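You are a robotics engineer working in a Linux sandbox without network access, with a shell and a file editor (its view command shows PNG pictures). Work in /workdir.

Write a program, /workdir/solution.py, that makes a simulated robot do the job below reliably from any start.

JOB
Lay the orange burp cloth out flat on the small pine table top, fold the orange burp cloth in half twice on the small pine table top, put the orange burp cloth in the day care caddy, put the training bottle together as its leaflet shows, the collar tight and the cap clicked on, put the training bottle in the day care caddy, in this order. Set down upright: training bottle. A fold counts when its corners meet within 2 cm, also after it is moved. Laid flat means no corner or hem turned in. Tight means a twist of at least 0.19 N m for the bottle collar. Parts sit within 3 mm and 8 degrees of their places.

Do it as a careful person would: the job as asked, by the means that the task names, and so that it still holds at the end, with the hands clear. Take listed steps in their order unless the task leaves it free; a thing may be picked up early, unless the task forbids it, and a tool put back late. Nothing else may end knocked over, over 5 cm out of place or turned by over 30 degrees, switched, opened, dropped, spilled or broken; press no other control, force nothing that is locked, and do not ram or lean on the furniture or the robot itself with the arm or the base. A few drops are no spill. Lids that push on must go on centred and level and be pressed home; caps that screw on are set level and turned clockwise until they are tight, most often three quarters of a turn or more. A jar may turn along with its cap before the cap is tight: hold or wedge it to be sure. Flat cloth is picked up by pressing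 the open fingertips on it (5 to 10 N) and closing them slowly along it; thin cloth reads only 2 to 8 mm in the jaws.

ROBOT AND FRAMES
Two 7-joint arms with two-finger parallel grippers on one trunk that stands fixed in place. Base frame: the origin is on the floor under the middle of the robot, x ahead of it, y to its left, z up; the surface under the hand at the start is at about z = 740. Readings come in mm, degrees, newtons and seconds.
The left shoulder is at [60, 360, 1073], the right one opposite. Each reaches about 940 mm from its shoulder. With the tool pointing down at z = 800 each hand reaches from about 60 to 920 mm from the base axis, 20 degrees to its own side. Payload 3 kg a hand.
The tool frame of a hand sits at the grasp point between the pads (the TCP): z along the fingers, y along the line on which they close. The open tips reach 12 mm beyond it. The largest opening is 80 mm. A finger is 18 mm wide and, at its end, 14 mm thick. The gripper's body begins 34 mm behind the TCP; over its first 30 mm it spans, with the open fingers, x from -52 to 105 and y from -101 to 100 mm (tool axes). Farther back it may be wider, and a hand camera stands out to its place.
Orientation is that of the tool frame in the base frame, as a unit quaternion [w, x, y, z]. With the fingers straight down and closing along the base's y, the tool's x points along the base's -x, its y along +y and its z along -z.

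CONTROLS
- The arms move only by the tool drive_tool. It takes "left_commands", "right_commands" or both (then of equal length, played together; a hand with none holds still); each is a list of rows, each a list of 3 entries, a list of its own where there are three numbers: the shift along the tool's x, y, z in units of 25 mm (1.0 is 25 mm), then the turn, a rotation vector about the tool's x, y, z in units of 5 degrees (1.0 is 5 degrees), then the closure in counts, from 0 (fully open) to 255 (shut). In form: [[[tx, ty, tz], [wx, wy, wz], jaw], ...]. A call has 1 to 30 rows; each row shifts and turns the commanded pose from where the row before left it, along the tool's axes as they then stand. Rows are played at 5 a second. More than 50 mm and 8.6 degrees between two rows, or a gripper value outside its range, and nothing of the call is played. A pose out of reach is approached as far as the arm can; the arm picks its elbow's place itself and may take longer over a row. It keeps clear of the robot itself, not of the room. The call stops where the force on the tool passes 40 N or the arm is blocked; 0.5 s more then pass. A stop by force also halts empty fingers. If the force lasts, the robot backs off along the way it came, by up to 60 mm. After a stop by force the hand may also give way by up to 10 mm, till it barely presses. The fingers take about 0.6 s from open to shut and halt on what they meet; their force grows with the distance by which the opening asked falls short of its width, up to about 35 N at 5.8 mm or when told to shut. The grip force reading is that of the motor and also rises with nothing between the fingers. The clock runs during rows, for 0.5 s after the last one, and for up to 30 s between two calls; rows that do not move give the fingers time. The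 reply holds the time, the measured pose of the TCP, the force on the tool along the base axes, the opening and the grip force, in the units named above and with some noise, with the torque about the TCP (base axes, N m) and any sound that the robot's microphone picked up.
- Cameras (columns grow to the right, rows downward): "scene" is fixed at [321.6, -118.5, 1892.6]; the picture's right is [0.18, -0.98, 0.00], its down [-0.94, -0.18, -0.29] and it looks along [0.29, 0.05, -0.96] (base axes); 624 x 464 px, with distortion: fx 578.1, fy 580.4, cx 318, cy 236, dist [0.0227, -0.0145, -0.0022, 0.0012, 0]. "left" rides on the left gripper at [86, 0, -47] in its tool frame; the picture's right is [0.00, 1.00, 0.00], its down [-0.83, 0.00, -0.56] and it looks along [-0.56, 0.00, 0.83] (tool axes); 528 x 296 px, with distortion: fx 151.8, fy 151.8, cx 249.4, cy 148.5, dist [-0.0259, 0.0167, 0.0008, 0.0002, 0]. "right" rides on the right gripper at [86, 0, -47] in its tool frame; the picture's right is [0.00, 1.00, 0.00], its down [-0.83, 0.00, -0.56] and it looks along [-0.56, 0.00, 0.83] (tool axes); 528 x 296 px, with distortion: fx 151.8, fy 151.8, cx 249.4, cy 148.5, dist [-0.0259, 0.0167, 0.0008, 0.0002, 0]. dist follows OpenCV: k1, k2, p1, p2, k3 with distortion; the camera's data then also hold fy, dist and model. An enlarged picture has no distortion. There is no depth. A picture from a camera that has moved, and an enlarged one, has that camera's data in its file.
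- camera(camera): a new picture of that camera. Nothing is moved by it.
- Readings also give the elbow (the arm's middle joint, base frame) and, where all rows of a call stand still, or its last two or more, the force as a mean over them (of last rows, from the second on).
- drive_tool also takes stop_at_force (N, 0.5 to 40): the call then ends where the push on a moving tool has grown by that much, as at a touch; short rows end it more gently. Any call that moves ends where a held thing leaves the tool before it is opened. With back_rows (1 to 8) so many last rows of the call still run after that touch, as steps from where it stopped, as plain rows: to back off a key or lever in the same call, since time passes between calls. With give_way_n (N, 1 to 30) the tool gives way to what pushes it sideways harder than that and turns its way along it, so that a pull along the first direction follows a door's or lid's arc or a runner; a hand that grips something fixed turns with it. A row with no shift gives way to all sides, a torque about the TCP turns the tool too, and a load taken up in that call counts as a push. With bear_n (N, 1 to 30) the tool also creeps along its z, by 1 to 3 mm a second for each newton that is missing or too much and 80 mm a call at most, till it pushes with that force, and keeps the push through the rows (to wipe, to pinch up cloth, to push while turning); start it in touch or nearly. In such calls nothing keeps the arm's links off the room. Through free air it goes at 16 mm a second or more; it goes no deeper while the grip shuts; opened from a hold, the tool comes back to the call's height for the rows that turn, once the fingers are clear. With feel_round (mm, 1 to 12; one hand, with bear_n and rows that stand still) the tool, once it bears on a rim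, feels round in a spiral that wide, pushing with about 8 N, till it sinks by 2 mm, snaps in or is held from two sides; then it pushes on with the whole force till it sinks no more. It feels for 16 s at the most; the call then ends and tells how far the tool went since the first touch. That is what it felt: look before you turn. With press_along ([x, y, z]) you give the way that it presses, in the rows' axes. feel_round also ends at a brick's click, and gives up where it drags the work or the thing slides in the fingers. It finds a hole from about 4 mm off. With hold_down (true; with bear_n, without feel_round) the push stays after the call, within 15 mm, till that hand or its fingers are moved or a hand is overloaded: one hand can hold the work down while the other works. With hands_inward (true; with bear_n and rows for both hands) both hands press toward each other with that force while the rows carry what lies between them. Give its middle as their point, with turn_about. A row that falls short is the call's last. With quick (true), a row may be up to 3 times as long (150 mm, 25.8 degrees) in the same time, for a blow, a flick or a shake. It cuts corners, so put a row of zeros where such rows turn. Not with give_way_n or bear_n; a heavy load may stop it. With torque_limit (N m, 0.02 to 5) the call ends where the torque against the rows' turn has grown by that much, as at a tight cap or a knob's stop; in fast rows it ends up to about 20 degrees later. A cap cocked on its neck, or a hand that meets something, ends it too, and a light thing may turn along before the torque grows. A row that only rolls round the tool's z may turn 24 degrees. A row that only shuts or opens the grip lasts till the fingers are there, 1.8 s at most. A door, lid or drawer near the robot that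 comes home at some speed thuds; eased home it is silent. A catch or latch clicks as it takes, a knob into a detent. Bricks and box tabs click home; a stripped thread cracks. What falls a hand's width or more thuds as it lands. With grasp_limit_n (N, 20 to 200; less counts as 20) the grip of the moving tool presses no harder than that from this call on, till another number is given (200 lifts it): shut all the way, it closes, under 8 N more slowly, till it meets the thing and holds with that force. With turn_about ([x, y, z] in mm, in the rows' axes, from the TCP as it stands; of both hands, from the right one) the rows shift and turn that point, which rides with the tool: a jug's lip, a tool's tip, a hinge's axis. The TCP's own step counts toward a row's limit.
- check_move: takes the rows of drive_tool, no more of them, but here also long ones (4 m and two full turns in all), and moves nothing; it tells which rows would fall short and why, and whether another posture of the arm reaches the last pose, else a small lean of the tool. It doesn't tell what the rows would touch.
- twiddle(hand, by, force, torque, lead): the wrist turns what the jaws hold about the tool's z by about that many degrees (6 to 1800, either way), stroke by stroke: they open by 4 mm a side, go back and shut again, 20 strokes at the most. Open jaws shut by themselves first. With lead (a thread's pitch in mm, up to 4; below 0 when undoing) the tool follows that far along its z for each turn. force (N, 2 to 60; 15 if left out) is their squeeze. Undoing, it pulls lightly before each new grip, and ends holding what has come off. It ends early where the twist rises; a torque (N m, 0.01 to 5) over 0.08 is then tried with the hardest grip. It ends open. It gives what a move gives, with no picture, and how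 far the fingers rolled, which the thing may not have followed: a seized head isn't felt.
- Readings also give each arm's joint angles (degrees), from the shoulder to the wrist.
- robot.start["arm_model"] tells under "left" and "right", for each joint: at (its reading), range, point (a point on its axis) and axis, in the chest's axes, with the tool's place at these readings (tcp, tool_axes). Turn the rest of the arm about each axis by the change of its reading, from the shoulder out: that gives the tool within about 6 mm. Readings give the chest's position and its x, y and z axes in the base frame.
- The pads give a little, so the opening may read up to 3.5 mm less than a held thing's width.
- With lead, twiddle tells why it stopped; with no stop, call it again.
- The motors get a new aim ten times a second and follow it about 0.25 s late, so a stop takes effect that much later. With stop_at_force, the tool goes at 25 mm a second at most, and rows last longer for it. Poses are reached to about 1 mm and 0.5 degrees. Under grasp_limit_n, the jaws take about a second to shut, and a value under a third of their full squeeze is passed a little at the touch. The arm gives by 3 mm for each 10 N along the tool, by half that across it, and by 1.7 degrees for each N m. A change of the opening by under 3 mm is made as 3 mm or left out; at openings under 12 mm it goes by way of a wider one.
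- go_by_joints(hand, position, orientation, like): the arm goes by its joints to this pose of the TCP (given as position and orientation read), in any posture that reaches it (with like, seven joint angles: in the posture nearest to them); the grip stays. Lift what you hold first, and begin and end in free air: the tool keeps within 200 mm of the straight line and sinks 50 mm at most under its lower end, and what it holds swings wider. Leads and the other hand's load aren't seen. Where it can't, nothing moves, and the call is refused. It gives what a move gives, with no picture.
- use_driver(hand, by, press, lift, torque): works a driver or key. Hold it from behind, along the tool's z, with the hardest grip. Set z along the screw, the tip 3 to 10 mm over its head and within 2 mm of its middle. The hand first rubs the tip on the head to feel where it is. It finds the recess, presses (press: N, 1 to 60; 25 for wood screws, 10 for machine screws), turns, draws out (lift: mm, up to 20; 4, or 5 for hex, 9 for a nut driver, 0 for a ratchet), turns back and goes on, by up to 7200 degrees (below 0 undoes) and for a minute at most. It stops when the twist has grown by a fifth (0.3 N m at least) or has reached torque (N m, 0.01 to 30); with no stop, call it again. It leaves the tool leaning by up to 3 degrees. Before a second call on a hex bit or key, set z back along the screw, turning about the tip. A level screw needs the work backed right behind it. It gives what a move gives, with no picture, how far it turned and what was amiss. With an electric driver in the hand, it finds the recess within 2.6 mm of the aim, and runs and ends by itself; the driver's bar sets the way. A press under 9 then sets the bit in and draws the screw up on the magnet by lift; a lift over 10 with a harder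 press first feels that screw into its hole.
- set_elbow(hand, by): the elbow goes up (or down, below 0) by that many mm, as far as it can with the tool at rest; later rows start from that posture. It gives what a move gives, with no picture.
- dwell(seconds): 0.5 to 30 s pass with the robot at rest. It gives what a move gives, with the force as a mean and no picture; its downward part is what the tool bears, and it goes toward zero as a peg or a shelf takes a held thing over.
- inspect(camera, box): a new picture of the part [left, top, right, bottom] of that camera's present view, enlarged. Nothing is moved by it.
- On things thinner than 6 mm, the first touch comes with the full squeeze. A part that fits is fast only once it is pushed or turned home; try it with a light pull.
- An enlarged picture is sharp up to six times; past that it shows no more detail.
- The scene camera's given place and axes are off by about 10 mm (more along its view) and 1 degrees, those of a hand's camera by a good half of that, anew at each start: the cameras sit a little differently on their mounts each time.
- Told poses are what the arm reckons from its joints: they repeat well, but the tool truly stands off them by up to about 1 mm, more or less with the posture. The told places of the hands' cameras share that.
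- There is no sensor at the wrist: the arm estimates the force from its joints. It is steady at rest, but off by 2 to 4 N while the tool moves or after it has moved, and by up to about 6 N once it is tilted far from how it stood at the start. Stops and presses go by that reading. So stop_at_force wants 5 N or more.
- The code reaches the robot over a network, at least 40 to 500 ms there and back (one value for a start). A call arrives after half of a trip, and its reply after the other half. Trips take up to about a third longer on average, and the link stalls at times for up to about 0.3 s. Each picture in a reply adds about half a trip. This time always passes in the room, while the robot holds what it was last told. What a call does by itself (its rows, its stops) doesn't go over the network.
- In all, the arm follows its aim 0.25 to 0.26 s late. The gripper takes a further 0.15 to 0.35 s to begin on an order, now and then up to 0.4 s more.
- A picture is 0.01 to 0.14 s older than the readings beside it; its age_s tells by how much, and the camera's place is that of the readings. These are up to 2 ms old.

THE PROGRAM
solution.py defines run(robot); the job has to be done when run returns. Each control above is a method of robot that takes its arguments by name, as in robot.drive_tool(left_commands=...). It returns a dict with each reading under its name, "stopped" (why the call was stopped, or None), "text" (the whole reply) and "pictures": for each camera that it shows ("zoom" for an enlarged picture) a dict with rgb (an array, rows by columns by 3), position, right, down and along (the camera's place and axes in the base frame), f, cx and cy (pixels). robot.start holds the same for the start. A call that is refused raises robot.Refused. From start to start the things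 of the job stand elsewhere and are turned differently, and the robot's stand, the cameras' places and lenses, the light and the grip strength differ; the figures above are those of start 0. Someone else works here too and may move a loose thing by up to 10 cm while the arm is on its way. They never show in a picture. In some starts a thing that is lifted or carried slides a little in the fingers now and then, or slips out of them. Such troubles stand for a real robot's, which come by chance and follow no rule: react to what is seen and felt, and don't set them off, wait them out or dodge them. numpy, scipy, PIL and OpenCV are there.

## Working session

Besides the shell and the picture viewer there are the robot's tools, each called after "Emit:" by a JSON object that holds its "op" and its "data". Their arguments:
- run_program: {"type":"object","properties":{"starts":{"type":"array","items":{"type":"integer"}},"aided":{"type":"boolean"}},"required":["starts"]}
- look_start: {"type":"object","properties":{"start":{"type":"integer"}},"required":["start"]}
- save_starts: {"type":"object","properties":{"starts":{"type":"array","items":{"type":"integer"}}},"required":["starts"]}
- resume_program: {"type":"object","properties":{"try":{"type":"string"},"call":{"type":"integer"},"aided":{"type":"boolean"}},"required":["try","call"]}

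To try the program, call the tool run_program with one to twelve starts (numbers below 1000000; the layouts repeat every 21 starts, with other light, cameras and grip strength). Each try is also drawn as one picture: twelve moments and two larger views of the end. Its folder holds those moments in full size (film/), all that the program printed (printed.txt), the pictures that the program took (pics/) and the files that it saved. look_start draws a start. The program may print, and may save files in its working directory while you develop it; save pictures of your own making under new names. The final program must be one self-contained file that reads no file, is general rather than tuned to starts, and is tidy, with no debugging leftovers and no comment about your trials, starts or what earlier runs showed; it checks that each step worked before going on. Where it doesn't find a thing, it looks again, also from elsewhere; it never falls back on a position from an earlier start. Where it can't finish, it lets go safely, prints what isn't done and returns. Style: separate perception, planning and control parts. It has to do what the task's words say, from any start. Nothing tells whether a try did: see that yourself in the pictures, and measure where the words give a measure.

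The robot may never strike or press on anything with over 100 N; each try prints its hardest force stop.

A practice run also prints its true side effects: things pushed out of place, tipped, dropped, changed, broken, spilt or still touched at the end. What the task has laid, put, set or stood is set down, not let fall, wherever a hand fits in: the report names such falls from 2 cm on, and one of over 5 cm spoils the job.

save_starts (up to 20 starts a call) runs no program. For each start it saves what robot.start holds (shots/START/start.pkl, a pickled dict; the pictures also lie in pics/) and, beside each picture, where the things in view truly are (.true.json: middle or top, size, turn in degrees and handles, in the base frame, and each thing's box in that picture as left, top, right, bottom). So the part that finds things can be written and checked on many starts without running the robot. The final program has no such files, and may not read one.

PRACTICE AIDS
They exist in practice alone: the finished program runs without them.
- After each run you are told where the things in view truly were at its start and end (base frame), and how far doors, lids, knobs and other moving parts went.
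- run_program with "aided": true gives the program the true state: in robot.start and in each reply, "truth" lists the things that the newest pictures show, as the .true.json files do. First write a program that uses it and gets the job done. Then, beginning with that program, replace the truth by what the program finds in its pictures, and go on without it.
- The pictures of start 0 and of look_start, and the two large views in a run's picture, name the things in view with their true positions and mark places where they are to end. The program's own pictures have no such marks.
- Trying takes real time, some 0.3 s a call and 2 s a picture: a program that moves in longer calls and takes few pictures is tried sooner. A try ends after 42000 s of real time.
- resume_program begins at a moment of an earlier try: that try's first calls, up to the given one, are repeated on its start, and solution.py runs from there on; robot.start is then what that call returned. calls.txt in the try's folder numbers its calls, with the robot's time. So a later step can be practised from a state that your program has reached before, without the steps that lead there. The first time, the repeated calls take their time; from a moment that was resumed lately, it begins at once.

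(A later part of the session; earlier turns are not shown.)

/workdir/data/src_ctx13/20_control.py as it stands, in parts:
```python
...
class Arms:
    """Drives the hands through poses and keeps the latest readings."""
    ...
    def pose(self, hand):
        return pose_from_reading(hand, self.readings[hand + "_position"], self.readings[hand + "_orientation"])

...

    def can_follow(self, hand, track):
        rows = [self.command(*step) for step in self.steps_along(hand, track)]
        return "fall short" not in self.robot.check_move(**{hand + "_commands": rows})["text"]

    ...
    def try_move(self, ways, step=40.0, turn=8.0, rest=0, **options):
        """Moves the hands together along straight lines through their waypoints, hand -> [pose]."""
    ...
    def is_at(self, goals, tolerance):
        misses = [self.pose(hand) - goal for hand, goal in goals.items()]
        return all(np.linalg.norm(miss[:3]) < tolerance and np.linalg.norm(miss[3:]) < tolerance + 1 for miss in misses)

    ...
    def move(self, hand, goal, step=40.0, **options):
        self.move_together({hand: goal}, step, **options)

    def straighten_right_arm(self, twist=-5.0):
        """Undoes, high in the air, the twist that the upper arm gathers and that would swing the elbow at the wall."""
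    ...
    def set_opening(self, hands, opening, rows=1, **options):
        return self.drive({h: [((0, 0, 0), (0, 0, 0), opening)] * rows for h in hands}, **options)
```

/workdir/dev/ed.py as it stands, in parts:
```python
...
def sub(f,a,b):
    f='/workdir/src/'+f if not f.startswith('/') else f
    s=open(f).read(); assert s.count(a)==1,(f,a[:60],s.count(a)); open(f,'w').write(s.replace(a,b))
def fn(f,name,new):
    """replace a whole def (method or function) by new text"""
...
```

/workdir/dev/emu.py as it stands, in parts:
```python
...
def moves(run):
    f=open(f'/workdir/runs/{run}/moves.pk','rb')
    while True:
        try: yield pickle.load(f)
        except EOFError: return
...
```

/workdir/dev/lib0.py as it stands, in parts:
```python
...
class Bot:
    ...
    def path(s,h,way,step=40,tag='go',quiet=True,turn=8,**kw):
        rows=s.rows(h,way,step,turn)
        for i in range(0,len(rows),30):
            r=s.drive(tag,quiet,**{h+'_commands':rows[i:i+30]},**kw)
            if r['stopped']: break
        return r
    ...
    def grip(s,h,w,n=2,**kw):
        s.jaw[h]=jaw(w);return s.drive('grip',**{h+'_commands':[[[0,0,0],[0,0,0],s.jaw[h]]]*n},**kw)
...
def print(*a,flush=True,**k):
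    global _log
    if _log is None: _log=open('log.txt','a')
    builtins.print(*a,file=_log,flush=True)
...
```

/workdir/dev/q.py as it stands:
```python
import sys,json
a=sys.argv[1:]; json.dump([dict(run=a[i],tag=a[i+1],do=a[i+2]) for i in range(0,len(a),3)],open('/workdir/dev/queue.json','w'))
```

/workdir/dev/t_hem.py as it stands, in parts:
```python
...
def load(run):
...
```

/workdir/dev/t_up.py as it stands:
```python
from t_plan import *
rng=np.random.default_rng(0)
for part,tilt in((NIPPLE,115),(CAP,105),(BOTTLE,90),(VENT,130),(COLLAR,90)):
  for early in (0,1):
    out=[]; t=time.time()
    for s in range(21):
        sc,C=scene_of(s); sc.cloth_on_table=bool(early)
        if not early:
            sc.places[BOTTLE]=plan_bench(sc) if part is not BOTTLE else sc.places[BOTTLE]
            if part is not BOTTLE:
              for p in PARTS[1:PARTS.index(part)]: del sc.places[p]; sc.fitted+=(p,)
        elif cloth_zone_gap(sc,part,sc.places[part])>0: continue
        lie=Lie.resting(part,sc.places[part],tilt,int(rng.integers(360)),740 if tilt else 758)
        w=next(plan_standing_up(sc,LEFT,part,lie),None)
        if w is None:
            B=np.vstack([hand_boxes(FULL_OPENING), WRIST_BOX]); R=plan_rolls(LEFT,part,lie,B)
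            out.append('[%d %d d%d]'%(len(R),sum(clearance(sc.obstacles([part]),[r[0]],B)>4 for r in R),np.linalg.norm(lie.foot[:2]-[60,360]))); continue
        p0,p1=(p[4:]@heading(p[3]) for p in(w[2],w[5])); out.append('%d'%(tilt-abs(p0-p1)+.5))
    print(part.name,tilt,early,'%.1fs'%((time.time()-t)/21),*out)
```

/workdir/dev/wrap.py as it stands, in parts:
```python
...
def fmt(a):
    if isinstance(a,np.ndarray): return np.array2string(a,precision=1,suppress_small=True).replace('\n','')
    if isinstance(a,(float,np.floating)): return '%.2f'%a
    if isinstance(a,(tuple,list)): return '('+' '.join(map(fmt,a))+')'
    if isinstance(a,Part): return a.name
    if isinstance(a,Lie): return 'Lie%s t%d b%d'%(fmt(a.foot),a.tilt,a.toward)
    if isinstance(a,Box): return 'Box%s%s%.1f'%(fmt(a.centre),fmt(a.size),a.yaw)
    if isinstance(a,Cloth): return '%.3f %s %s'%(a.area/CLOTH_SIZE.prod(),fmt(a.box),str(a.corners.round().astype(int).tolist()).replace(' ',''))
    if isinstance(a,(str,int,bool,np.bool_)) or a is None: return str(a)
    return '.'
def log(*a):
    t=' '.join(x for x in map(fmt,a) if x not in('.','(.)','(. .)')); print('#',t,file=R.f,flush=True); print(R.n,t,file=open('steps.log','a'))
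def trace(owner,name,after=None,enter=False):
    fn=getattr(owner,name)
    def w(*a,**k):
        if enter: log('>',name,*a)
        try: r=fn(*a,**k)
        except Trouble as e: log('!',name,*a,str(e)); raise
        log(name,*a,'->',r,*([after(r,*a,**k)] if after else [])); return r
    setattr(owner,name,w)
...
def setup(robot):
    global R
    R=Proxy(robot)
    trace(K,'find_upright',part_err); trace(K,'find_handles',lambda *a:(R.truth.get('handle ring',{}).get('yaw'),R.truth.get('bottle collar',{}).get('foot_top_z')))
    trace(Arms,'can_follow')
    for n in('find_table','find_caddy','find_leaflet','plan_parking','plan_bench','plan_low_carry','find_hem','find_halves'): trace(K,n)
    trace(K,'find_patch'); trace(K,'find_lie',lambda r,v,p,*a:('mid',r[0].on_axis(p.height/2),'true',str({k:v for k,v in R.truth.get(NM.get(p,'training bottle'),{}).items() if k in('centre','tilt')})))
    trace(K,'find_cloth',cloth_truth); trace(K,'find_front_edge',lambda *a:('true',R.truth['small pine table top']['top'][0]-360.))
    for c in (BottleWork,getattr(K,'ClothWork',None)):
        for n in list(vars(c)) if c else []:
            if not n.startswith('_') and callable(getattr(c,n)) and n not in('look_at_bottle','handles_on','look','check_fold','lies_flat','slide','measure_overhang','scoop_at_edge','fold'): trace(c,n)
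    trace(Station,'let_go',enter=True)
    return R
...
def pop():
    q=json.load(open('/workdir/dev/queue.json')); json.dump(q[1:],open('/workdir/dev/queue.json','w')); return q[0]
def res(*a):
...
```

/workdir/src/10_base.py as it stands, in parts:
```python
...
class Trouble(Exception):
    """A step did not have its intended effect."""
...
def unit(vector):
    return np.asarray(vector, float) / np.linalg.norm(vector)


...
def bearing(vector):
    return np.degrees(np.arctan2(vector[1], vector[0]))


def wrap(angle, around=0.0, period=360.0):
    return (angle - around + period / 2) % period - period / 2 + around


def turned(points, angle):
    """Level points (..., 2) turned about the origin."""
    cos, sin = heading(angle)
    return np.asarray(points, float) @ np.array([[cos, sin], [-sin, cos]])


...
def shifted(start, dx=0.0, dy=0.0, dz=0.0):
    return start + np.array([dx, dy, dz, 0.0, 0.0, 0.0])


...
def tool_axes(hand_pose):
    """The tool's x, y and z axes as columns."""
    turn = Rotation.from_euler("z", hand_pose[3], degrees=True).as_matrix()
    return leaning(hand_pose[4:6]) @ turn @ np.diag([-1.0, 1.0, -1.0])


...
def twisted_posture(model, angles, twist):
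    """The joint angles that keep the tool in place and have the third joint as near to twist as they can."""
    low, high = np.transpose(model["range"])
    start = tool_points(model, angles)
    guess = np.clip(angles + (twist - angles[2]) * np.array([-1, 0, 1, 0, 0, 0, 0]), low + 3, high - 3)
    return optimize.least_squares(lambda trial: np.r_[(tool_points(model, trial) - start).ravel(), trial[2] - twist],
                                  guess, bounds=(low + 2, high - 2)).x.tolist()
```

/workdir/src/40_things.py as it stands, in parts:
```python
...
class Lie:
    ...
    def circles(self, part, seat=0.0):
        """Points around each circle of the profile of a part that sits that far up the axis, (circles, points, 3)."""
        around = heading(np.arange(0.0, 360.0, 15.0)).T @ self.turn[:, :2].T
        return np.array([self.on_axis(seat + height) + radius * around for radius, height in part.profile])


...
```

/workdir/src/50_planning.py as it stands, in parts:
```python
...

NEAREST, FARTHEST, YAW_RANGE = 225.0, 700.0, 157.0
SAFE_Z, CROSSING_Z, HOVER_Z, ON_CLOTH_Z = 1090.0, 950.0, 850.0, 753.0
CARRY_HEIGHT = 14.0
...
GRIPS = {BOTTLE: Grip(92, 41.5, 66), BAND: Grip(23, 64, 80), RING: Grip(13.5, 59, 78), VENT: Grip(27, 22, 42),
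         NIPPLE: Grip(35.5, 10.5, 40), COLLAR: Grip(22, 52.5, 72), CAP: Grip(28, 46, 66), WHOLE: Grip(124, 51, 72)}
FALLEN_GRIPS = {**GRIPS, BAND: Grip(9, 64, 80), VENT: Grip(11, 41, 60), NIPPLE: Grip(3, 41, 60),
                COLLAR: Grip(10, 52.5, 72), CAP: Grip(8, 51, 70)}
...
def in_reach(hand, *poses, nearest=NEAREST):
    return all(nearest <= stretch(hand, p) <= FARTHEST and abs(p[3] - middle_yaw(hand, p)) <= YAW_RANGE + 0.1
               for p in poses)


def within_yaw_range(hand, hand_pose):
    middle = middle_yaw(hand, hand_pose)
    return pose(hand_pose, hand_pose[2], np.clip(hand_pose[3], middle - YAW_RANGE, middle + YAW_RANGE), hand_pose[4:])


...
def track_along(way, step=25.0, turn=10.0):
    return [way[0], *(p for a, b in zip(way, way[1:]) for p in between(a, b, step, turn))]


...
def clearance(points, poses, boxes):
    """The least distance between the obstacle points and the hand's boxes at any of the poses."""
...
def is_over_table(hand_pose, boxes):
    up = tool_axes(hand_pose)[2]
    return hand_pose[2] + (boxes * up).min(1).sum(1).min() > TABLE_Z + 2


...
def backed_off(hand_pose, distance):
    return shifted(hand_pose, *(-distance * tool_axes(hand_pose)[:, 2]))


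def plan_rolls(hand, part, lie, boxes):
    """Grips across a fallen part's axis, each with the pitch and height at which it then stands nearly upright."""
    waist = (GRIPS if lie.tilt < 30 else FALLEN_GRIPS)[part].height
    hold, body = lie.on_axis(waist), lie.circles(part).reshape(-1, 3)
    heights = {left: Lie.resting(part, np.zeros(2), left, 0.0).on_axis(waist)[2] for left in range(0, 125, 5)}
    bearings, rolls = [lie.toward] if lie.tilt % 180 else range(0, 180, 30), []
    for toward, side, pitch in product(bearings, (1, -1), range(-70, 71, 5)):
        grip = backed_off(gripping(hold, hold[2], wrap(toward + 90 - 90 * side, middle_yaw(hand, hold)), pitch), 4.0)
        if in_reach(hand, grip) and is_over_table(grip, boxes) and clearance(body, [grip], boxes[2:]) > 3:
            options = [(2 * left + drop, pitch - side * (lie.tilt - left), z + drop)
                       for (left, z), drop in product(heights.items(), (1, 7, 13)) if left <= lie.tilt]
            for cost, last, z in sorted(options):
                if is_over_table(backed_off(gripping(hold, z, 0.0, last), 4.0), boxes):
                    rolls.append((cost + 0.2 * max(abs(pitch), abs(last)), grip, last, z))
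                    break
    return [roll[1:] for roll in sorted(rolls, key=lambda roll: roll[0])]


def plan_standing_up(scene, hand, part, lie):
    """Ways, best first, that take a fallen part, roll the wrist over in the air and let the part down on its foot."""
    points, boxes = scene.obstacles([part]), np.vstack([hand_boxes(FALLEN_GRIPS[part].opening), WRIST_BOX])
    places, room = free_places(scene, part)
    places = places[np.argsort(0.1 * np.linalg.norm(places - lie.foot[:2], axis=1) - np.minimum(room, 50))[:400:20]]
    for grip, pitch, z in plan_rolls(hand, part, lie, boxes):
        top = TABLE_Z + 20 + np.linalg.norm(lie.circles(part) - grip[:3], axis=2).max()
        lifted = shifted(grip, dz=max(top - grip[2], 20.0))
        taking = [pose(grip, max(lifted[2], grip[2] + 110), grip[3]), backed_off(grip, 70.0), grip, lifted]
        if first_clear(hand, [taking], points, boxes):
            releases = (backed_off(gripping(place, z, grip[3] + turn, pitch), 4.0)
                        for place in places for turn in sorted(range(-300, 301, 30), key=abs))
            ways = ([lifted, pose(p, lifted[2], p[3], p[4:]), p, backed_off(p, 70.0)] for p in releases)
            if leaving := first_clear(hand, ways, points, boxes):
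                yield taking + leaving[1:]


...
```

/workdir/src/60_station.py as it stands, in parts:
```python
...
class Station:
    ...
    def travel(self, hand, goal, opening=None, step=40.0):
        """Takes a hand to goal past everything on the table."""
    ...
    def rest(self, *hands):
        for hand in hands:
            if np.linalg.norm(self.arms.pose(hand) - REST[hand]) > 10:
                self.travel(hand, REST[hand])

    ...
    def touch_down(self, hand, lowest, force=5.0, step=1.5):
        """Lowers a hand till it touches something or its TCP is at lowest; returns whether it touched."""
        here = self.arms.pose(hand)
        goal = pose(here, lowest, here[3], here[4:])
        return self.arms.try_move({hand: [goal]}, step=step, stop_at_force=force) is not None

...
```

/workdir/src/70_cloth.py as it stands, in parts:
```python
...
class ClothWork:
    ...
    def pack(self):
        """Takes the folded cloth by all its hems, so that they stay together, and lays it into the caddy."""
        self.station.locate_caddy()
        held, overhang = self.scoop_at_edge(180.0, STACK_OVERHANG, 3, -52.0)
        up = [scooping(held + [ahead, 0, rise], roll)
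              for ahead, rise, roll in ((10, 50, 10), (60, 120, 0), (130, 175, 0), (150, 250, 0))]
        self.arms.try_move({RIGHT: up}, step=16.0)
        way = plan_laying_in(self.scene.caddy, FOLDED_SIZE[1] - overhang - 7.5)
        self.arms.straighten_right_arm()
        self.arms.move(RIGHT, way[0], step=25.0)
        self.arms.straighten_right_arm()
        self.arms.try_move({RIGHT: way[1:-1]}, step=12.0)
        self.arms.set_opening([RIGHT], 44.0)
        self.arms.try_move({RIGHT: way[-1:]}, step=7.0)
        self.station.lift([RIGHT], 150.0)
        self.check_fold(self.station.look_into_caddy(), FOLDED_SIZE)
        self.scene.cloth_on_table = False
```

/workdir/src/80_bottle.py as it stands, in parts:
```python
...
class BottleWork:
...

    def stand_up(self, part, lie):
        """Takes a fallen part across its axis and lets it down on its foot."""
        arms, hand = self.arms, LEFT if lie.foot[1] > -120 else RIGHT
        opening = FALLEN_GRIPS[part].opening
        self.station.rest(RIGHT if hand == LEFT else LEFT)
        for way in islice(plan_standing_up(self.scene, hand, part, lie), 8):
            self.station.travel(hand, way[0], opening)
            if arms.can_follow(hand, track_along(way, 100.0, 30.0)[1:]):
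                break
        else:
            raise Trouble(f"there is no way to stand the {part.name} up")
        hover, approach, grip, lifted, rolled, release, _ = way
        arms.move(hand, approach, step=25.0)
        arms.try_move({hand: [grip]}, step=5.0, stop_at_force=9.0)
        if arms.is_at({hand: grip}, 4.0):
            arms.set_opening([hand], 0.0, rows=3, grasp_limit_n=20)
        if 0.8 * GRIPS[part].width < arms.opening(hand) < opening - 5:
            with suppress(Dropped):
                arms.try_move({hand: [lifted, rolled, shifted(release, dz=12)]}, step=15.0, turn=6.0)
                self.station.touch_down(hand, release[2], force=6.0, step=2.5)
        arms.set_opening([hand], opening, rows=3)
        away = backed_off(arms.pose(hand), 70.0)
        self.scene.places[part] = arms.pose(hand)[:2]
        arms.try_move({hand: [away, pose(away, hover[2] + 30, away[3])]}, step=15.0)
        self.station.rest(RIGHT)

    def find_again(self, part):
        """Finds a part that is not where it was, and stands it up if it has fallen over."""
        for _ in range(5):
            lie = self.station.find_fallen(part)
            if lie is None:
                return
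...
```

```bash
cd /workdir && sed -n '1,400p' runs/119_start249/calls.log | grep -E "^(1[3-9]|2[0-2]|3[8-9]|4[0-9]|5[0-9]|6[01]) " | cut -c1-330; python - <<'E'
import pickle
f=open('/workdir/runs/119_start249/moves.pk','rb'); mv=[]
try:
    while 1: mv.append(pickle.load(f))
except EOFError: pass
for m in mv:
    if m[0]<62: print(m[0],m[3].get('left_position'),m[3].get('left_joint angles'))
E
```

```text
13 594.9 drive_tool  l[30] [540.3, 44.2, 793.3] F[-1.1, 2.1, -0.3] Tz0.13 w10.5 g16.4 E[213, 138, 1256] ["left joints allow a turn about the tool's z of: [80.0, -260.0]"]
14 596.9 drive_tool  l[6] [519.4, 20.2, 793.3] F[1.4, 3.7, -0.7] Tz0.13 w10.5 g16.4 E[208, 130, 1251] ["left joints allow a turn about the tool's z of: [40.0, -300.0]"]
15 598.0 drive_tool  l[2] [520.3, 21.0, 838.4] F[1.4, 4.1, -2.2] Tz0.2 w10.5 g16.2 E[196, 142, 1274] ["left joints allow a turn about the tool's z of: [40.0, -300.0]"]
16 598.9 drive_tool  l[1] [520.1, 19.5, 838.3] F[1.7, 1.7, -2.4] Tz0.17 w10.5 g16.2 E[197, 142, 1274] ["left joints allow a turn about the tool's z of: [40.0, -300.0]"]
17 601.5 drive_tool  l[9] [520.0, 20.4, 839.1] F[-1.2, -1.3, -0.4] Tz-0.03 w10.5 g16.2 E[92, 77, 1235] ["left joints allow a turn about the tool's z of: [180.0, -300.0]"]
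18 604.8 drive_tool {'stop_at_force': 6} l[13] [520.0, 20.1, 777.5] F[-0.8, 0.3, -1.6] Tz-0.08 w10.5 g16.4 E[101, 55, 1184] ["left joints allow a turn about the tool's z of: [170.0, -290.0]"]
19 606.9 drive_tool  l[3] [520.1, 20.2, 777.4] F[-1.0, 0.0, -1.3] Tz-0.02 w79.5 g0.0 E[101, 55, 1184] ["left joints allow a turn about the tool's z of: [170.0, -290.0]"]
20 610.0 drive_tool  l[12] [458.5, 20.7, 889.2] F[-0.8, 1.7, -1.6] Tz-0.09 w79.5 g0.0 E[104, 186, 1345] ["left joints allow a turn about the tool's z of: [60.0, -300.0]"]
21 611.1 drive_tool  l[2] [458.6, 20.6, 950.2] F[-2.6, 2.5, 0.1] Tz-0.02 w79.5 g0.0 E[98, 231, 1370] ["left joints allow a turn about the tool's z of: [60.0, -300.0]"]
22 614.6 drive_tool  l[14] [419.6, 149.7, 949.3] F[-3.2, 0.8, -1.4] Tz-0.13 w79.5 g0.0 E[-15, 156, 1316] ["left joints allow a turn about the tool's z of: [160.0, -220.0]"]
38 631.7 drive_tool  l[2] [511.2, 102.7, 949.1] F[-1.8, 1.7, 0.1] Tz-0.04 w60.5 g0.0 E[79, 141, 1314] ["left joints allow a turn about the tool's z of: [160.0, -220.0]"]
39 635.2 drive_tool  l[14] [537.0, 19.7, 950.6] F[0.9, 2.1, 0.0] Tz0.0 w60.5 g0.0 E[142, 200, 1345] ["left joints allow a turn about the tool's z of: [50.0, -300.0]"]
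40 636.3 drive_tool  l[2] [536.2, 20.6, 871.6] F[-1.5, 2.6, 0.8] Tz0.07 w60.5 g0.1 E[159, 160, 1313] ["left joints allow a turn about the tool's z of: [50.0, -300.0]"]
41 None check_move  
42 638.6 drive_tool  l[7] [482.5, 19.1, 805.0] F[0.2, 0.0, -0.2] Tz-0.04 w60.5 g0.1 E[60, 62, 1207] ["left joints allow a turn about the tool's z of: [180.0, -290.0]"]
43 642.3 drive_tool {'stop_at_force': 9.0} l[14] [536.5, 20.3, 760.6] F[-1.7, -0.4, 2.3] Tz-0.09 w60.5 g0.0 E[118, 53, 1168] ["left joints allow a turn about the tool's z of: [170.0, -290.0]"]
44 644.4 drive_tool {'grasp_limit_n': 20} l[3] [536.9, 20.4, 760.2] F[-1.0, 0.3, 1.2] Tz-0.12 w39.2 g17.8 E[118, 53, 1168] ["left joints allow a turn about the tool's z of: [170.0, -290.0]"]
45 651.9 drive_tool  l[30] [543.3, 21.9, 790.5] F[-0.2, 3.2, -1.3] Tz-0.03 w39.2 g17.5 E[303, 207, 1227] ['left hand out of reach, approached as far as the arm can: row 25 (row 25: joint 3, 6 at its end (1 is at the shoulder); short by 2', "left joints allow a turn about the tool's z of: [260.0, -60.0]"]
46 655.6 drive_tool {'stop_at_force': 6.0} l[13] [543.4, 21.7, 761.7] F[-0.4, -0.2, -0.7] Tz0.01 w39.2 g17.7 E[307, 195, 1210] ["left joints allow a turn about the tool's z of: [260.0, -70.0]", "stopped in row 13 (left hand): the force on the tool changed by as much as was asked; the commanded pose now lies on the row's lin"]
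47 657.2 drive_tool  l[3] [543.7, 21.3, 763.6] F[3.4, 0.4, 4.1] Tz0.01 w59.5 g0.1 E[306, 195, 1211] ["left joints allow a turn about the tool's z of: [260.0, -70.0]"]
48 659.1 drive_tool  l[10] [532.6, 46.4, 826.6] F[-1.1, 1.0, 0.1] Tz0.06 w60.2 g0.0 E[289, 225, 1264] ['left hand out of reach, approached as far as the arm can: row 6 (row 6: joint 3, 6 at its end (1 is at the shoulder); short by 14.', "left joints allow a turn about the tool's z of: [260.0, -60.0]"]
49 660.5 drive_tool  l[4] [530.5, 47.6, 838.3] F[1.1, 2.0, 2.0] Tz-0.01 w80.0 g0.1 E[280, 226, 1271] ['left hand out of reach, approached as far as the arm can: row 1 (row 1: joint 3, 6 at its end (1 is at the shoulder); short by 19.', "left joints allow a turn about the tool's z of: [260.0, -60.0]"]
50 661.4 drive_tool  l[3] [529.8, 48.2, 851.1] F[2.6, 2.2, 2.0] Tz-0.07 w80.0 g0.0 E[277, 232, 1281] ['left hand out of reach, approached as far as the arm can: row 1 (row 1: joint 3, 6 at its end (1 is at the shoulder); short by 25.', "left joints allow a turn about the tool's z of: [270.0, -60.0]"]
51 662.4 drive_tool  l[3] [528.4, 49.0, 860.8] F[-0.1, -0.1, -1.0] Tz0.03 w80.0 g0.0 E[271, 230, 1286] ['left hand out of reach, approached as far as the arm can: row 1 (row 1: joint 3, 6 at its end (1 is at the shoulder); short by 23.', "left joints allow a turn about the tool's z of: [270.0, -60.0]"]
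52 663.6 drive_tool  l[2] [527.5, 49.5, 870.6] F[-1.0, -0.4, -0.4] Tz0.05 w80.0 g0.0 E[264, 234, 1292] ["left joints allow a turn about the tool's z of: [0.0, -50.0]"]
53 664.5 drive_tool  l[4] [527.6, 49.5, 870.5] F[-1.0, -0.1, -0.4] Tz0.05 w80.0 g0.1 E[264, 234, 1292] ['left hand out of reach, approached as far as the arm can: row 1 (row 1: joint 3, 6 at its end (1 is at the shoulder); short by 28.', "left joints allow a turn about the tool's z of: [270.0, -60.0]"]
54 665.4 drive_tool  l[2] [525.6, 50.7, 880.4] F[0.7, 1.2, 2.4] Tz-0.03 w80.0 g0.0 E[261, 239, 1299] ['left hand out of reach, approached as far as the arm can: row 1 (row 1: joint 3, 6 at its end (1 is at the shoulder); short by 30.', "left joints allow a turn about the tool's z of: [270.0, -50.0]"]
55 666.3 drive_tool  l[2] [525.3, 51.0, 887.2] F[0.4, 1.1, 1.4] Tz-0.02 w80.0 g0.1 E[257, 239, 1302] ['left hand out of reach, approached as far as the arm can: row 1 (row 1: joint 3, 6 at its end (1 is at the shoulder); short by 28.', "left joints allow a turn about the tool's z of: [270.0, -50.0]"]
56 667.2 drive_tool  l[2] [524.4, 51.2, 893.0] F[-0.5, 0.1, 0.5] Tz0.08 w80.0 g0.1 E[254, 240, 1306] ['left hand out of reach, approached as far as the arm can: row 1 (row 1: joint 3, 6 at its end (1 is at the shoulder); short by 25.', "left joints allow a turn about the tool's z of: [270.0, -50.0]"]
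57 668.2 drive_tool  r[2] [569.7, -319.5, 1100.0] F[-0.8, 0.9, 1.0] Tz-0.11 w79.5 g0.0 E[101, -356, 1397] J[4, -7, 1, 123, 0, 65, -86] ["right joints allow a turn about the tool's z of: [200.0, -120.0]"]
58 669.1 drive_tool  r[1] [569.6, -319.5, 1099.6] F[-0.9, 1.0, 1.2] Tz-0.11 w79.5 g0.0 E[101, -356, 1397] J[4, -7, 1, 123, 0, 65, -86] ["right joints allow a turn about the tool's z of: [200.0, -120.0]"]
59 670.5 drive_tool  l[8] [526.2, 53.3, 892.8] F[0.0, 0.9, 0.5] Tz0.04 w66.0 g0.1 E[254, 241, 1306] ['left hand out of reach, approached as far as the arm can: row 1 (row 1: joint 3, 6 at its end (1 is at the shoulder); short by 34.', "left joints allow a turn about the tool's z of: [270.0, -50.0]"]
60 671.5 drive_tool  l[8] [528.1, 55.1, 892.3] F[1.3, -0.6, 0.6] Tz0.06 w66.0 g0.0 E[254, 241, 1306] ['left hand out of reach, approached as far as the arm can: row 1 (row 1: joint 3, 6 at its end (1 is at the shoulder); short by 34.', "left joints allow a turn about the tool's z of: [270.0, -50.0]"]
61 672.4 drive_tool  l[8] [529.2, 56.2, 892.1] F[0.9, 0.6, 0.1] Tz-0.08 w66.0 g0.0 E[255, 241, 1305] ['left hand out of reach, approached as far as the arm can: row 1 (row 1: joint 3, 6 at its end (1 is at the shoulder); short by 34.', "left joints allow a turn about the tool's z of: [270.0, -50.0]"]
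2 [401.0, 379.9, 1089.9] [-34.4, -43.3, 27.1, 150.8, 19.3, 70.2, -110.7]
3 [400.8, 380.0, 1090.0] [-34.4, -43.3, 27.1, 150.8, 19.3, 70.2, -110.7]
4 [401.2, 379.9, 1089.9] [-34.4, -43.3, 27.1, 150.8, 19.3, 70.2, -110.7]
5 [400.9, 379.8, 950.0] [-33.6, -29.3, 34.2, 163.6, 23.4, 43.8, -110.3]
6 [643.0, 162.2, 950.1] [-91.9, -55.5, 103.5, 109.7, 40.3, 57.9, 63.7]
7 [641.6, 161.8, 879.2] [-95.3, -59.3, 110.8, 110.8, 45.5, 51.4, 63.1]
9 [640.7, 161.9, 792.2] [-100.1, -65.6, 119.5, 108.8, 51.5, 44.8, 62.7]
10 [641.1, 162.3, 778.6] [-101.0, -66.7, 120.8, 108.1, 52.3, 43.9, 62.7]
11 [641.0, 161.9, 778.6] [-101.0, -66.6, 120.8, 108.1, 52.4, 43.9, 62.6]
12 [640.6, 162.0, 792.8] [-99.7, -66.1, 119.1, 108.7, 51.2, 45.1, 63.6]
13 [540.3, 44.2, 793.3] [-114.1, -43.6, 143.3, 106.9, 36.8, 57.8, -130.4]
14 [519.4, 20.2, 793.3] [-112.3, -44.8, 142.3, 105.2, 42.1, 63.5, -173.1]
15 [520.3, 21.0, 838.4] [-110.0, -40.3, 139.1, 105.9, 38.9, 67.2, -171.3]
16 [520.1, 19.5, 838.3] [-110.0, -40.1, 139.2, 106.2, 39.3, 66.7, -171.6]
17 [520.0, 20.4, 839.1] [-85.7, -48.6, 139.6, 133.6, 51.6, -22.1, -162.0]
18 [520.0, 20.1, 777.5] [-87.9, -58.3, 141.1, 131.6, 38.4, -24.7, -144.0]
19 [520.1, 20.2, 777.4] [-87.9, -58.3, 141.2, 131.6, 38.4, -24.7, -144.1]
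20 [458.5, 20.7, 889.2] [-81.7, -23.3, 123.1, 131.2, 30.6, 39.9, -161.2]
21 [458.6, 20.6, 950.2] [-71.5, -14.8, 111.4, 130.7, 19.1, 45.4, -153.4]
22 [419.6, 149.7, 949.3] [-47.4, -41.1, 83.3, 142.1, 28.0, 59.2, -77.7]
23 [421.4, 150.1, 1066.9] [-39.8, -45.3, 66.5, 134.2, 22.3, 75.6, -81.2]
25 [590.9, 150.9, 1066.3] [-83.9, -37.1, 97.3, 106.5, 17.8, 74.2, -82.1]
26 [590.6, 149.6, 1066.0] [-83.3, -36.9, 97.0, 107.0, 18.0, 73.6, -82.0]
28 [590.0, 150.2, 996.7] [-86.7, -39.7, 103.4, 112.0, 21.5, 65.7, -81.9]
29 [530.3, -37.4, 997.3] [-83.5, -45.7, 111.9, 94.4, 25.4, 78.8, -65.9]
30 [530.5, -37.4, 997.1] [-83.6, -45.6, 112.1, 94.4, 25.5, 78.9, -66.1]
32 [391.9, -36.2, 995.2] [-53.6, -37.4, 98.5, 116.3, 22.9, 74.3, -57.3]
33 [390.5, -36.5, 997.0] [-53.1, -37.1, 98.1, 116.5, 22.9, 74.2, -57.2]
35 [511.1, 101.6, 996.0] [-69.2, -34.9, 96.9, 120.6, 18.4, 65.9, -73.3]
36 [511.4, 103.1, 997.2] [-68.7, -34.8, 96.4, 120.8, 18.2, 65.8, -73.2]
38 [511.2, 102.7, 949.1] [-73.5, -37.0, 103.2, 123.0, 21.1, 60.2, -73.2]
39 [537.0, 19.7, 950.6] [-96.9, -22.4, 129.8, 117.2, 22.4, 50.3, -159.6]
40 [536.2, 20.6, 871.6] [-101.6, -31.2, 136.0, 118.3, 32.0, 42.9, -165.6]
42 [482.5, 19.1, 805.0] [-79.3, -54.2, 138.5, 137.6, 44.9, -23.5, -146.9]
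43 [536.5, 20.3, 760.6] [-91.4, -61.1, 142.3, 128.1, 36.3, -24.9, -142.7]
44 [536.9, 20.4, 760.2] [-91.4, -61.3, 142.2, 128.0, 36.3, -25.0, -142.7]
45 [543.3, 21.9, 790.5] [-143.1, -47.6, 163.2, 95.6, -123.9, -33.4, 56.6]
46 [543.4, 21.7, 761.7] [-140.8, -51.3, 159.7, 96.6, -113.9, -33.4, 48.1]
47 [543.7, 21.3, 763.6] [-140.6, -51.1, 159.4, 96.5, -114.0, -33.6, 48.4]
48 [532.6, 46.4, 826.6] [-144.7, -40.0, 163.7, 102.7, -126.7, -32.8, 56.3]
49 [530.5, 47.6, 838.3] [-143.2, -38.3, 162.3, 103.7, -127.3, -33.2, 57.0]
50 [529.8, 48.2, 851.1] [-144.2, -36.2, 163.9, 104.2, -130.3, -32.6, 59.9]
51 [528.4, 49.0, 860.8] [-142.9, -35.0, 162.5, 104.8, -130.5, -33.2, 60.9]
52 [527.5, 49.5, 870.6] [-142.3, -33.5, 161.8, 105.8, -130.5, -33.1, 60.7]
53 [527.6, 49.5, 870.5] [-142.3, -33.5, 161.8, 105.8, -130.5, -33.1, 60.7]
54 [525.6, 50.7, 880.4] [-143.5, -31.8, 163.8, 106.0, -134.1, -32.5, 63.8]
55 [525.3, 51.0, 887.2] [-142.6, -31.2, 162.8, 105.9, -134.5, -33.3, 64.5]
56 [524.4, 51.2, 893.0] [-142.1, -30.2, 162.4, 106.6, -134.4, -33.0, 64.7]
57 [524.5, 51.5, 892.7] [-142.1, -30.2, 162.4, 106.6, -134.4, -33.0, 64.6]
58 [524.5, 51.5, 892.7] [-142.1, -30.2, 162.4, 106.6, -134.4, -33.0, 64.6]
59 [526.2, 53.3, 892.8] [-142.3, -30.3, 162.3, 106.5, -134.2, -33.2, 64.3]
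60 [528.1, 55.1, 892.3] [-142.3, -30.3, 162.1, 106.5, -134.1, -32.9, 63.9]
61 [529.2, 56.2, 892.1] [-142.4, -30.4, 161.9, 106.5, -134.0, -33.0, 63.7]
```

```bash
cd /workdir && python - <<'E'
import sys; sys.path.insert(0,'/workdir/dev')
from ed import *
fn('50_planning.py','stretch','''
def wrist_from_shoulder(hand, hand_pose):
    along = tool_axes(hand_pose)[:, 2]
    flange = hand_pose[:3] - 207 * along - SHOULDER[hand]
    return flange - 88 * unit(flange - (flange @ along) * along)


def stretch(hand, hand_pose):
    return np.linalg.norm(wrist_from_shoulder(hand, hand_pose))


def wrist_bend(hand, hand_pose):
    """About how far the tool is bent down from the forearm's line. Near 0 the wrist may flip over."""
    level = hand_pose[:2] - SHOULDER[hand][:2]
    length = stretch(hand, hand_pose)
    at_wrist = np.arccos(min((FOREARM ** 2 + length ** 2 - UPPER_ARM ** 2) / (2 * FOREARM * length), 1.0))
    rise = np.arcsin(wrist_from_shoulder(hand, hand_pose)[2] / length)
    return 78 - np.degrees(at_wrist - rise) + hand_pose[4:] @ unit(level)
''')
sub('50_planning.py','NEAREST, FARTHEST, YAW_RANGE = 225.0, 700.0, 157.0\n','UPPER_ARM, FOREARM = 327.0, 393.0\nNEAREST, FARTHEST, YAW_RANGE = 225.0, 700.0, 157.0\n')
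sub('50_planning.py','''        if in_reach(hand, grip) and is_over_table(grip, boxes) and clearance(body, [grip], boxes[2:]) > 3:
''','''        if is_easy(hand, grip) and is_over_table(grip, boxes) and clearance(body, [grip], boxes[2:]) > 3:
''')
sub('50_planning.py','''def within_yaw_range(''','''def is_easy(hand, hand_pose):
    return in_reach(hand, hand_pose) and wrist_bend(hand, hand_pose) > 8


def within_yaw_range(''')
sub('50_planning.py','''p, backed_off(p, 70.0)] for p in releases)''','''p, backed_off(p, 70.0)]
                    for p in releases if is_easy(hand, p))''')
fn('20_control.py','straighten_right_arm','''
    def take_posture(self, hand, readings, like):
        """Goes to the pose of these readings in the posture nearest to like, if the arm can."""
        with suppress(self.robot.Refused):
            self.readings.update(self.robot.go_by_joints(hand=hand, position=readings[hand + "_position"],
                                                         orientation=readings[hand + "_orientation"], like=like))

    def straighten(self, hand, twist=-5.0):
        """Undoes, high in the air, the twist that the upper arm gathers and that swings the elbow out."""
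        angles = self.readings[hand + "_joint angles"]
        if self.pose(hand)[2] > 930 and abs(angles[2] - twist) > 8:
            self.take_posture(hand, self.readings, twisted_posture(self.robot.start["arm_model"][hand], angles, twist))
''')
import re
for f in('60_station.py','70_cloth.py'):
    s=open('/workdir/src/'+f).read().replace('straighten_right_arm()','straighten(RIGHT)'); open('/workdir/src/'+f,'w').write(s)
sub('20_control.py','''    def can_follow(self, hand, track):
''','''    def can_follow(self, hand, track):
        track = track[::-(1 + (len(track) - 1) // self.ROWS_PER_CALL)][::-1]
''')
sub('50_planning.py',"taking = [pose(grip, max(lifted[2], grip[2] + 110), grip[3]), backed_off","taking = [pose(grip, CROSSING_Z, grip[3]), backed_off")
fn('80_bottle.py','stand_up','''
    def stand_up(self, part, lie):
        """Takes a fallen part across its axis and lets it down on its foot."""
        arms, hand = self.arms, LEFT if lie.foot[1] > -120 else RIGHT
        opening = FALLEN_GRIPS[part].opening
        self.station.rest(RIGHT if hand == LEFT else LEFT)
        for way in islice(plan_standing_up(self.scene, hand, part, lie), 8):
            self.station.travel(hand, way[0], opening)
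            arms.straighten(hand)
            if arms.can_follow(hand, track_along(way, 60.0, 10.0)):
                break
        else:
            raise Trouble(f"there is no way to stand the {part.name} up")
        (_, approach, grip, lifted, rolled, release, _), before = way, dict(arms.readings)
        arms.move(hand, approach, step=25.0)
        arms.try_move({hand: [grip]}, step=5.0, stop_at_force=9.0)
        if arms.is_at({hand: grip}, 4.0):
            arms.set_opening([hand], 0.0, rows=3, grasp_limit_n=20)
        if 0.8 * GRIPS[part].width < arms.opening(hand) < opening - 5:
            with suppress(Dropped):
                arms.try_move({hand: [lifted, rolled, shifted(release, dz=12)]}, step=15.0, turn=6.0)
                self.station.touch_down(hand, release[2], force=6.0, step=2.5)
        arms.set_opening([hand], opening, rows=3)
        self.scene.places[part] = arms.pose(hand)[:2]
        away = backed_off(arms.pose(hand), 70.0)
        arms.try_move({hand: [away, pose(away, away[2] + 50, away[3], away[4:]), pose(away, CROSSING_Z, away[3])]},
                      step=15.0)
        if arms.readings[hand + "_joint angles"][5] < 0:
            arms.take_posture(hand, before, before[hand + "_joint angles"])
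        self.station.rest(RIGHT)
''')
sub('/workdir/dev/wrap.py',"trace(Arms,'can_follow')","fc=Arms.can_follow\n    def cf(s,h,t): r=fc(s,h,t); log('can_follow',h,len(t),r); return r\n    Arms.can_follow=cf")
sub('/workdir/dev/wrap.py',"    if isinstance(a,np.ndarray): return","    if isinstance(a,np.ndarray) and a.size>24: return '.'\n    if isinstance(a,np.ndarray): return")
E
sed -i 's/hand_boxes(FULL_OPENING), WRIST_BOX/hand_boxes(FALLEN_GRIPS[part].opening), WRIST_BOX/' dev/t_up.py; cd dev; python t_up.py; python - <<'E'
from t_plan import *
for p,j in((pose((536.5,20.3),760.6,-180,(-50,0)),-25),(pose((536,20),871,-180),43),(pose((513,231),1077),60.8),(pose((641,162),778,66,(-8,-18)),44)): print(wrist_bend(LEFT,p),j)
E
```

```text
nipple 115 0 0.2s 45 60 60 [15 5 d613] 65 40 50 40 50 50 [32 0 d664] 50 65 60 70 50 55 [4 0 d839] 50 40 55
nipple 115 1 0.0s 45 50 45 [18 0 d676] [11 0 d456] 65 [21 0 d573] 40
cap 105 0 0.1s [20 0 d774] 50 45 40 55 85 25 45 [5 5 d800] [8 8 d822] [12 0 d779] 45 50 50 40 60 25 50 [22 0 d766] 55 25
cap 105 1 0.0s 45
bottle 90 0 0.0s 10 10 15 5 [4 2 d735] 15 0 0 0 0 0 [0 0 d285] [10 0 d599] 0 [3 0 d762] 10 0 15 10 15 10
bottle 90 1 0.1s 10 10 0 0 0 0 10 10 0 5 0 10 0 5
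air vent 130 0 0.1s 85 75 55 75 80 65 80 75 65 65 70 65 75 [10 0 d707] 75 85 85 115 85 55 [14 0 d398]
air vent 130 1 0.1s [18 4 d508] 55 85
collar 90 0 0.1s 25 20 20 30 20 [26 0 d637] 10 25 30 20 45 40 [8 0 d810] 30 45 15 30 35 30 30 20
collar 90 1 0.1s 10 40 75 15
-34.14529144463174 -25
37.50965037022456 43
60.84564437513177 60.8
27.957635537052496 44
```

```bash
cd /workdir && python - <<'E'
import sys; sys.path.insert(0,'/workdir/dev')
from ed import *
fn('50_planning.py','wrist_bend','''
def keeps_wrist_bent(hand, hand_pose):
    """Whether the tool stays well off the forearm's line, where the wrist would flip over."""
    wrist = wrist_from_shoulder(hand, hand_pose)
    length = np.linalg.norm(wrist)
    at_wrist = np.arccos(min((FOREARM ** 2 + length ** 2 - UPPER_ARM ** 2) / (2 * FOREARM * length), 1.0))
    outward, aside = turned(hand_pose[4:], -bearing(hand_pose[:2] - SHOULDER[hand][:2]))
    bend = 78 - np.degrees(at_wrist - np.arcsin(wrist[2] / length)) + outward
    return bend > 4 or abs(aside) > max(20.0, -outward)
''')
sub('50_planning.py',"wrist_bend(hand, hand_pose) > 8","keeps_wrist_bent(hand, hand_pose)")
sub('50_planning.py','''            ways = ([lifted, pose(p, lifted[2], p[3], p[4:]), p, backed_off(p, 70.0)]
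                    for p in releases if is_easy(hand, p))''','''            ways = ([lifted, pose(lifted, top, grip[3]), pose(p, top, p[3]), pose(p, top, p[3], p[4:]), p,
                     backed_off(p, 70.0)] for p in releases if is_easy(hand, p))''')
sub('50_planning.py','''        top = TABLE_Z + 20 + np.linalg.norm(lie.circles(part) - grip[:3], axis=2).max()
        lifted = shifted(grip, dz=max(top - grip[2], 20.0))
''','''        top = 20 + max(grip[2], TABLE_Z + np.linalg.norm(lie.circles(part) - grip[:3], axis=2).max())
        lifted = pose(grip, top, grip[3], grip[4:])
''')
sub('80_bottle.py',"(_, approach, grip, lifted, rolled, release, _), before","(_, approach, grip, *rolling, release, _), before")
sub('80_bottle.py',"[lifted, rolled, shifted(release, dz=12)]","[*rolling, shifted(release, dz=12)]")
E
sed -i 's/w\[5\]/w[-2]/' dev/t_up.py; cd dev; python t_up.py; cd ..; dev/use.sh top; python dev/q.py 117_start249 packed "
st.rest(RIGHT)
case(NIPPLE,(520,20),-130)
case(CAP,(560,60),-110)
case(VENT,(450,0),-130)
case(BOTTLE,(560,0),40,p0=0,p1=50)
case(COLLAR,(480,60),-130,p0=-25,p1=52)
"
```

```text
nipple 115 0 0.2s 45 40 [13 5 d781] 55 60 40 50 40 55 50 [32 0 d664] 50 60 55 50 50 45 [5 0 d839] 50 40 40
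nipple 115 1 0.0s 45 40 45 [20 0 d676] [12 0 d456] 40 [23 0 d573] 40
cap 105 0 0.4s [20 0 d774] 50 45 40 55 [21 3 d634] [18 6 d752] 45 [5 5 d800] [8 8 d822] [14 0 d779] 40 45 50 40 [16 10 d737] 25 45 [22 0 d766] 55 [22 16 d757]
cap 105 1 0.0s [17 1 d667]
bottle 90 0 0.0s 10 5 15 5 [4 2 d735] 15 0 0 0 0 0 [2 1 d285] [12 0 d599] 0 [3 0 d762] 5 0 15 10 10 10
bottle 90 1 0.0s 10 5 0 0 0 0 10 10 0 0 0 0 0 0
air vent 130 0 0.1s 85 70 55 75 55 65 55 75 55 60 70 65 75 [10 0 d707] 75 85 80 55 85 55 [16 0 d398]
air vent 130 1 0.3s [20 5 d508] 55 [9 9 d421]
collar 90 0 0.3s 20 20 20 30 20 [28 0 d637] [34 15 d686] 25 30 20 40 35 [9 1 d810] 30 [16 7 d698] 15 10 30 30 30 15
collar 90 1 0.5s 45 40 [34 10 d478] 15
```

Emit:
{"op": "resume_program", "data": {"try": "117_start249", "call": 364, "aided": true}}

```text
start 249: the program ran to its end; ended at 904 s after 213 calls; force stops 0; side effects: none; picture: runs/120_start249/film.png
truly, at the start (base frame, mm): orange burp cloth middle [413.0, -73.0, 751.0], its own corners [[318.0, -172.0, 741.0], [556.0, -235.0, 745.0], [509.0, 31.0, 741.0], [269.0, 91.0, 742.0]], 60% lying open; small pine table top top [610.0, -83.0, 740.0], turned 90.0 degrees; day caddy top [470.0, -395.0, 744.0], turned -90.0 degrees; training bottle middle [541.0, 211.0, 789.0], turned -7.0 degrees; name band middle [765.0, 264.0, 749.0], turned -86.0 degrees; handle ring middle [308.0, 289.0, 757.0], turned 73.0 degrees; air vent middle [415.0, 146.0, 751.0], turned 150.0 degrees; bottle nipple middle [642.0, 163.0, 758.0], turned -101.0 degrees; bottle collar middle [315.0, 158.0, 752.0], turned -32.0 degrees; travel cap middle [793.0, 166.0, 761.0], turned 102.0 degrees; bottle leaflet middle [794.0, -157.0, 873.0], turned -96.0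 degrees; day care caddy middle [470.0, -395.0, 770.0], turned -90.0 degrees; chocolate chip blondie middle [510.0, 483.0, 754.0], turned -93.0 degrees; lemon bar middle [400.0, 483.0, 754.0], turned -89.0 degrees; small baking sheet middle [455.0, 520.0, 746.0], turned -90.0 degrees
truly, at the end (base frame, mm): orange burp cloth middle [472.0, -399.0, 746.0], its own corners [[381.0, -335.0, 745.0], [382.0, -333.0, 745.0], [386.0, -339.0, 748.0], [385.0, -332.0, 747.0]], 26% lying open; small pine table top top [610.0, -83.0, 740.0], turned 90.0 degrees; day caddy top [470.0, -395.0, 744.0], turned -90.0 degrees; training bottle middle [666.0, -113.0, 770.0], turned 160.0 degrees; name band middle [765.0, 264.0, 749.0], turned -86.0 degrees; handle ring middle [308.0, 289.0, 757.0], turned 73.0 degrees; air vent middle [480.0, 36.0, 751.0], turned 17.0 degrees; bottle nipple middle [535.0, 38.0, 758.0], turned -150.0 degrees; bottle collar middle [515.0, 98.0, 752.0], turned 137.0 degrees; travel cap middle [673.0, 44.0, 764.0], turned 142.0 degrees; day care caddy middle [470.0, -395.0, 770.0], turned -90.0 degrees; bottle leaflet middle [794.0, -157.0, 873.0], turned -96.0 degrees; chocolate chip blondie middle [510.0, 483.0, 754.0], turned -93.0 degrees; lemon bar middle [400.0, 483.0, 754.0], turned -89.0 degrees; small baking sheet middle [455.0, 520.0, 746.0], turned -90.0 degrees; raspberry bar middle [510.0, 558.0, 754.0], turned -91.0 degrees
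truly, parts that move: brown pizza box inner wall turns from 90 (shut) to 0 (open) degrees: -0 at the start, -0 to -0 on the way, -0 at the end
```

```bash
cd /workdir && tail -5 dev/results.txt; grep -v plan_low runs/120*/steps.log | cut -c1-210
```

```text
120 nipple tilt 0 err [-0.2 -0.8] looks 1
120 cap TROUBLE there is no way to stand the cap up
120 air vent tilt 0 err [ 0.3 -1.3] looks 2
120 bottle TROUBLE there is no way to stand the bottle up
120 collar tilt 0 err [ 0.3 -0.8] looks 3
8 find_upright ((nipple 740.00)) [622.2 141.9] [663.2 182.9] -> ([640.7 161.4] 0.70) (err [-1.3 -1.6] tz 740.00 tilt 0)
8 hover_over left nipple (-20) -> [640.7 161.4 778.5  66.2  -8.1 -18.3]
12 take left nipple (-20) -> [640.7 161.4 778.5  66.2  -8.1 -18.3]
26 find_patch ((nipple 740.00)) -> [530.8  35.7]
36 find_upright (. . .) ((nipple 740.00)) [470.8 -24.3] [591.8  96.7] -> ([528.3  26.7] 0.29) (err [5.3 2.7] tz 721.00 tilt 116)
36 find_lie (. . .) nipple ((nipple 740.00)) [530.8  35.7] -> (Lie[533.8  35.1 759.6] t115 b230 0.91) (mid [523.   22.3 751.7] true {'centre': [523.0, 24.0, 752.0], 'tilt': 116})
41 can_follow left 37 True
49 stand_up nipple Lie[533.8  35.1 759.6] t115 b230 -> None
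55 find_patch ((nipple 740.00)) -> [530.8  47.7]
65 find_upright (. . .) ((nipple 740.00)) [470.8 -12.3] [591.8 108.7] -> ([531.8  39.2] 0.79) (err [-0.2 -0.8] tz 740.00 tilt 0)
65 find_again nipple -> None
69 find_upright ((cap 740.00)) [773.7 144.7] [814.7 185.7] -> ([793.5 165.7] 0.71) (err [ 0.5 -0.3] tz 740.00 tilt 0)
69 hover_over left cap (-20) -> [ 793.5  165.7  771.  -119.9   10.    17.3]
73 take left cap (-20) -> [ 793.5  165.7  771.  -119.9   10.    17.3]
88 find_patch ((cap 740.00)) -> [566.8  51.7]
98 find_upright (. . .) ((cap 740.00)) [506.8  -8.3] [627.8 112.7] -> ([566.3  46.9] 0.38) (err [0.3 0.9] tz 728.00 tilt 103)
98 find_lie (. . .) cap ((cap 740.00)) [566.8  51.7] -> (Lie[565.   66.7 767.1] t100 b275 0.91) (mid [566.8  45.6 763.4] true {'centre': [566.0, 46.0, 763.0], 'tilt': 103})
98 ! stand_up cap Lie[565.   66.7 767.1] t100 b275 there is no way to stand the cap up
98 ! find_again cap there is no way to stand the cap up
98 > let_go
104 let_go -> None
108 find_upright ((air vent 740.00)) [397.  151.4] [438.  192.4] -> ([417.  171.2] 0.81) (err [-0.  -0.8] tz 740.00 tilt 0)
108 hover_over left air vent (-20) -> [417.  171.2 770.    7.2 -19.8  -2.5]
112 take left air vent (-20) -> [417.  171.2 770.    7.2 -19.8  -2.5]
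128 find_patch ((air vent 740.00)) -> [478.8  43.7]
138 find_upright (. . .) ((air vent 740.00)) [418.8 -16.3] [539.8 104.7] -> ([480.3  35.7] 0.85) (err [ 0.3 -1.3] tz 740.00 tilt 0)
138 find_again air vent -> None
142 find_upright ((bottle 740.00)) [516.5 249.7] [557.5 290.7] -> ([536.7 269.9] 0.78) (err [ 0.7 -1.1] tz 740.00 tilt 0)
142 hover_over left bottle (0) -> [536.7 269.9 832.  -85.7   0.   -0. ]
146 take left bottle (0) -> [536.7 269.9 832.  -85.7   0.   -0. ]
162 find_patch ((bottle 740.00)) -> [710.8  39.7]
172 find_upright (. . .) ((bottle 740.00)) [650.8 -20.3] [771.8 100.7] -> ([702.8  28.7] 0.04) (err [ 36.8 141.7] tz 732.00 tilt 92)
172 find_lie (. . .) bottle ((bottle 740.00)) [710.8  39.7] -> (Lie[734.8  24.7 766.6] t40 b0 0.72) (mid [766.3  24.7 804.1] true {'centre': [666.0, -113.0, 770.0], 'tilt': 92})
172 ! stand_up bottle Lie[734.8  24.7 766.6] t40 b0 there is no way to stand the bottle up
172 ! find_again bottle there is no way to stand the bottle up
172 > let_go
180 let_go -> None
184 find_upright ((collar 740.00)) [407.  318.7] [448.  359.7] -> ([425.7 338.9] 0.75) (err [-1.3 -0.1] tz 740.00 tilt 0)
184 hover_over left collar (-25) -> [425.7 338.9 765.8  91.7   0.7 -25. ]
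188 take left collar (-25) -> [425.7 338.9 765.8  91.7   0.7 -25. ]
203 find_patch ((collar 740.00)) -> [506.8 111.7]
213 find_upright (. . .) ((collar 740.00)) [446.8  51.7] [567.8 172.7] -> ([515.3  97.2] 0.80) (err [ 0.3 -0.8] tz 740.00 tilt 0)
213 find_again collar -> None
```

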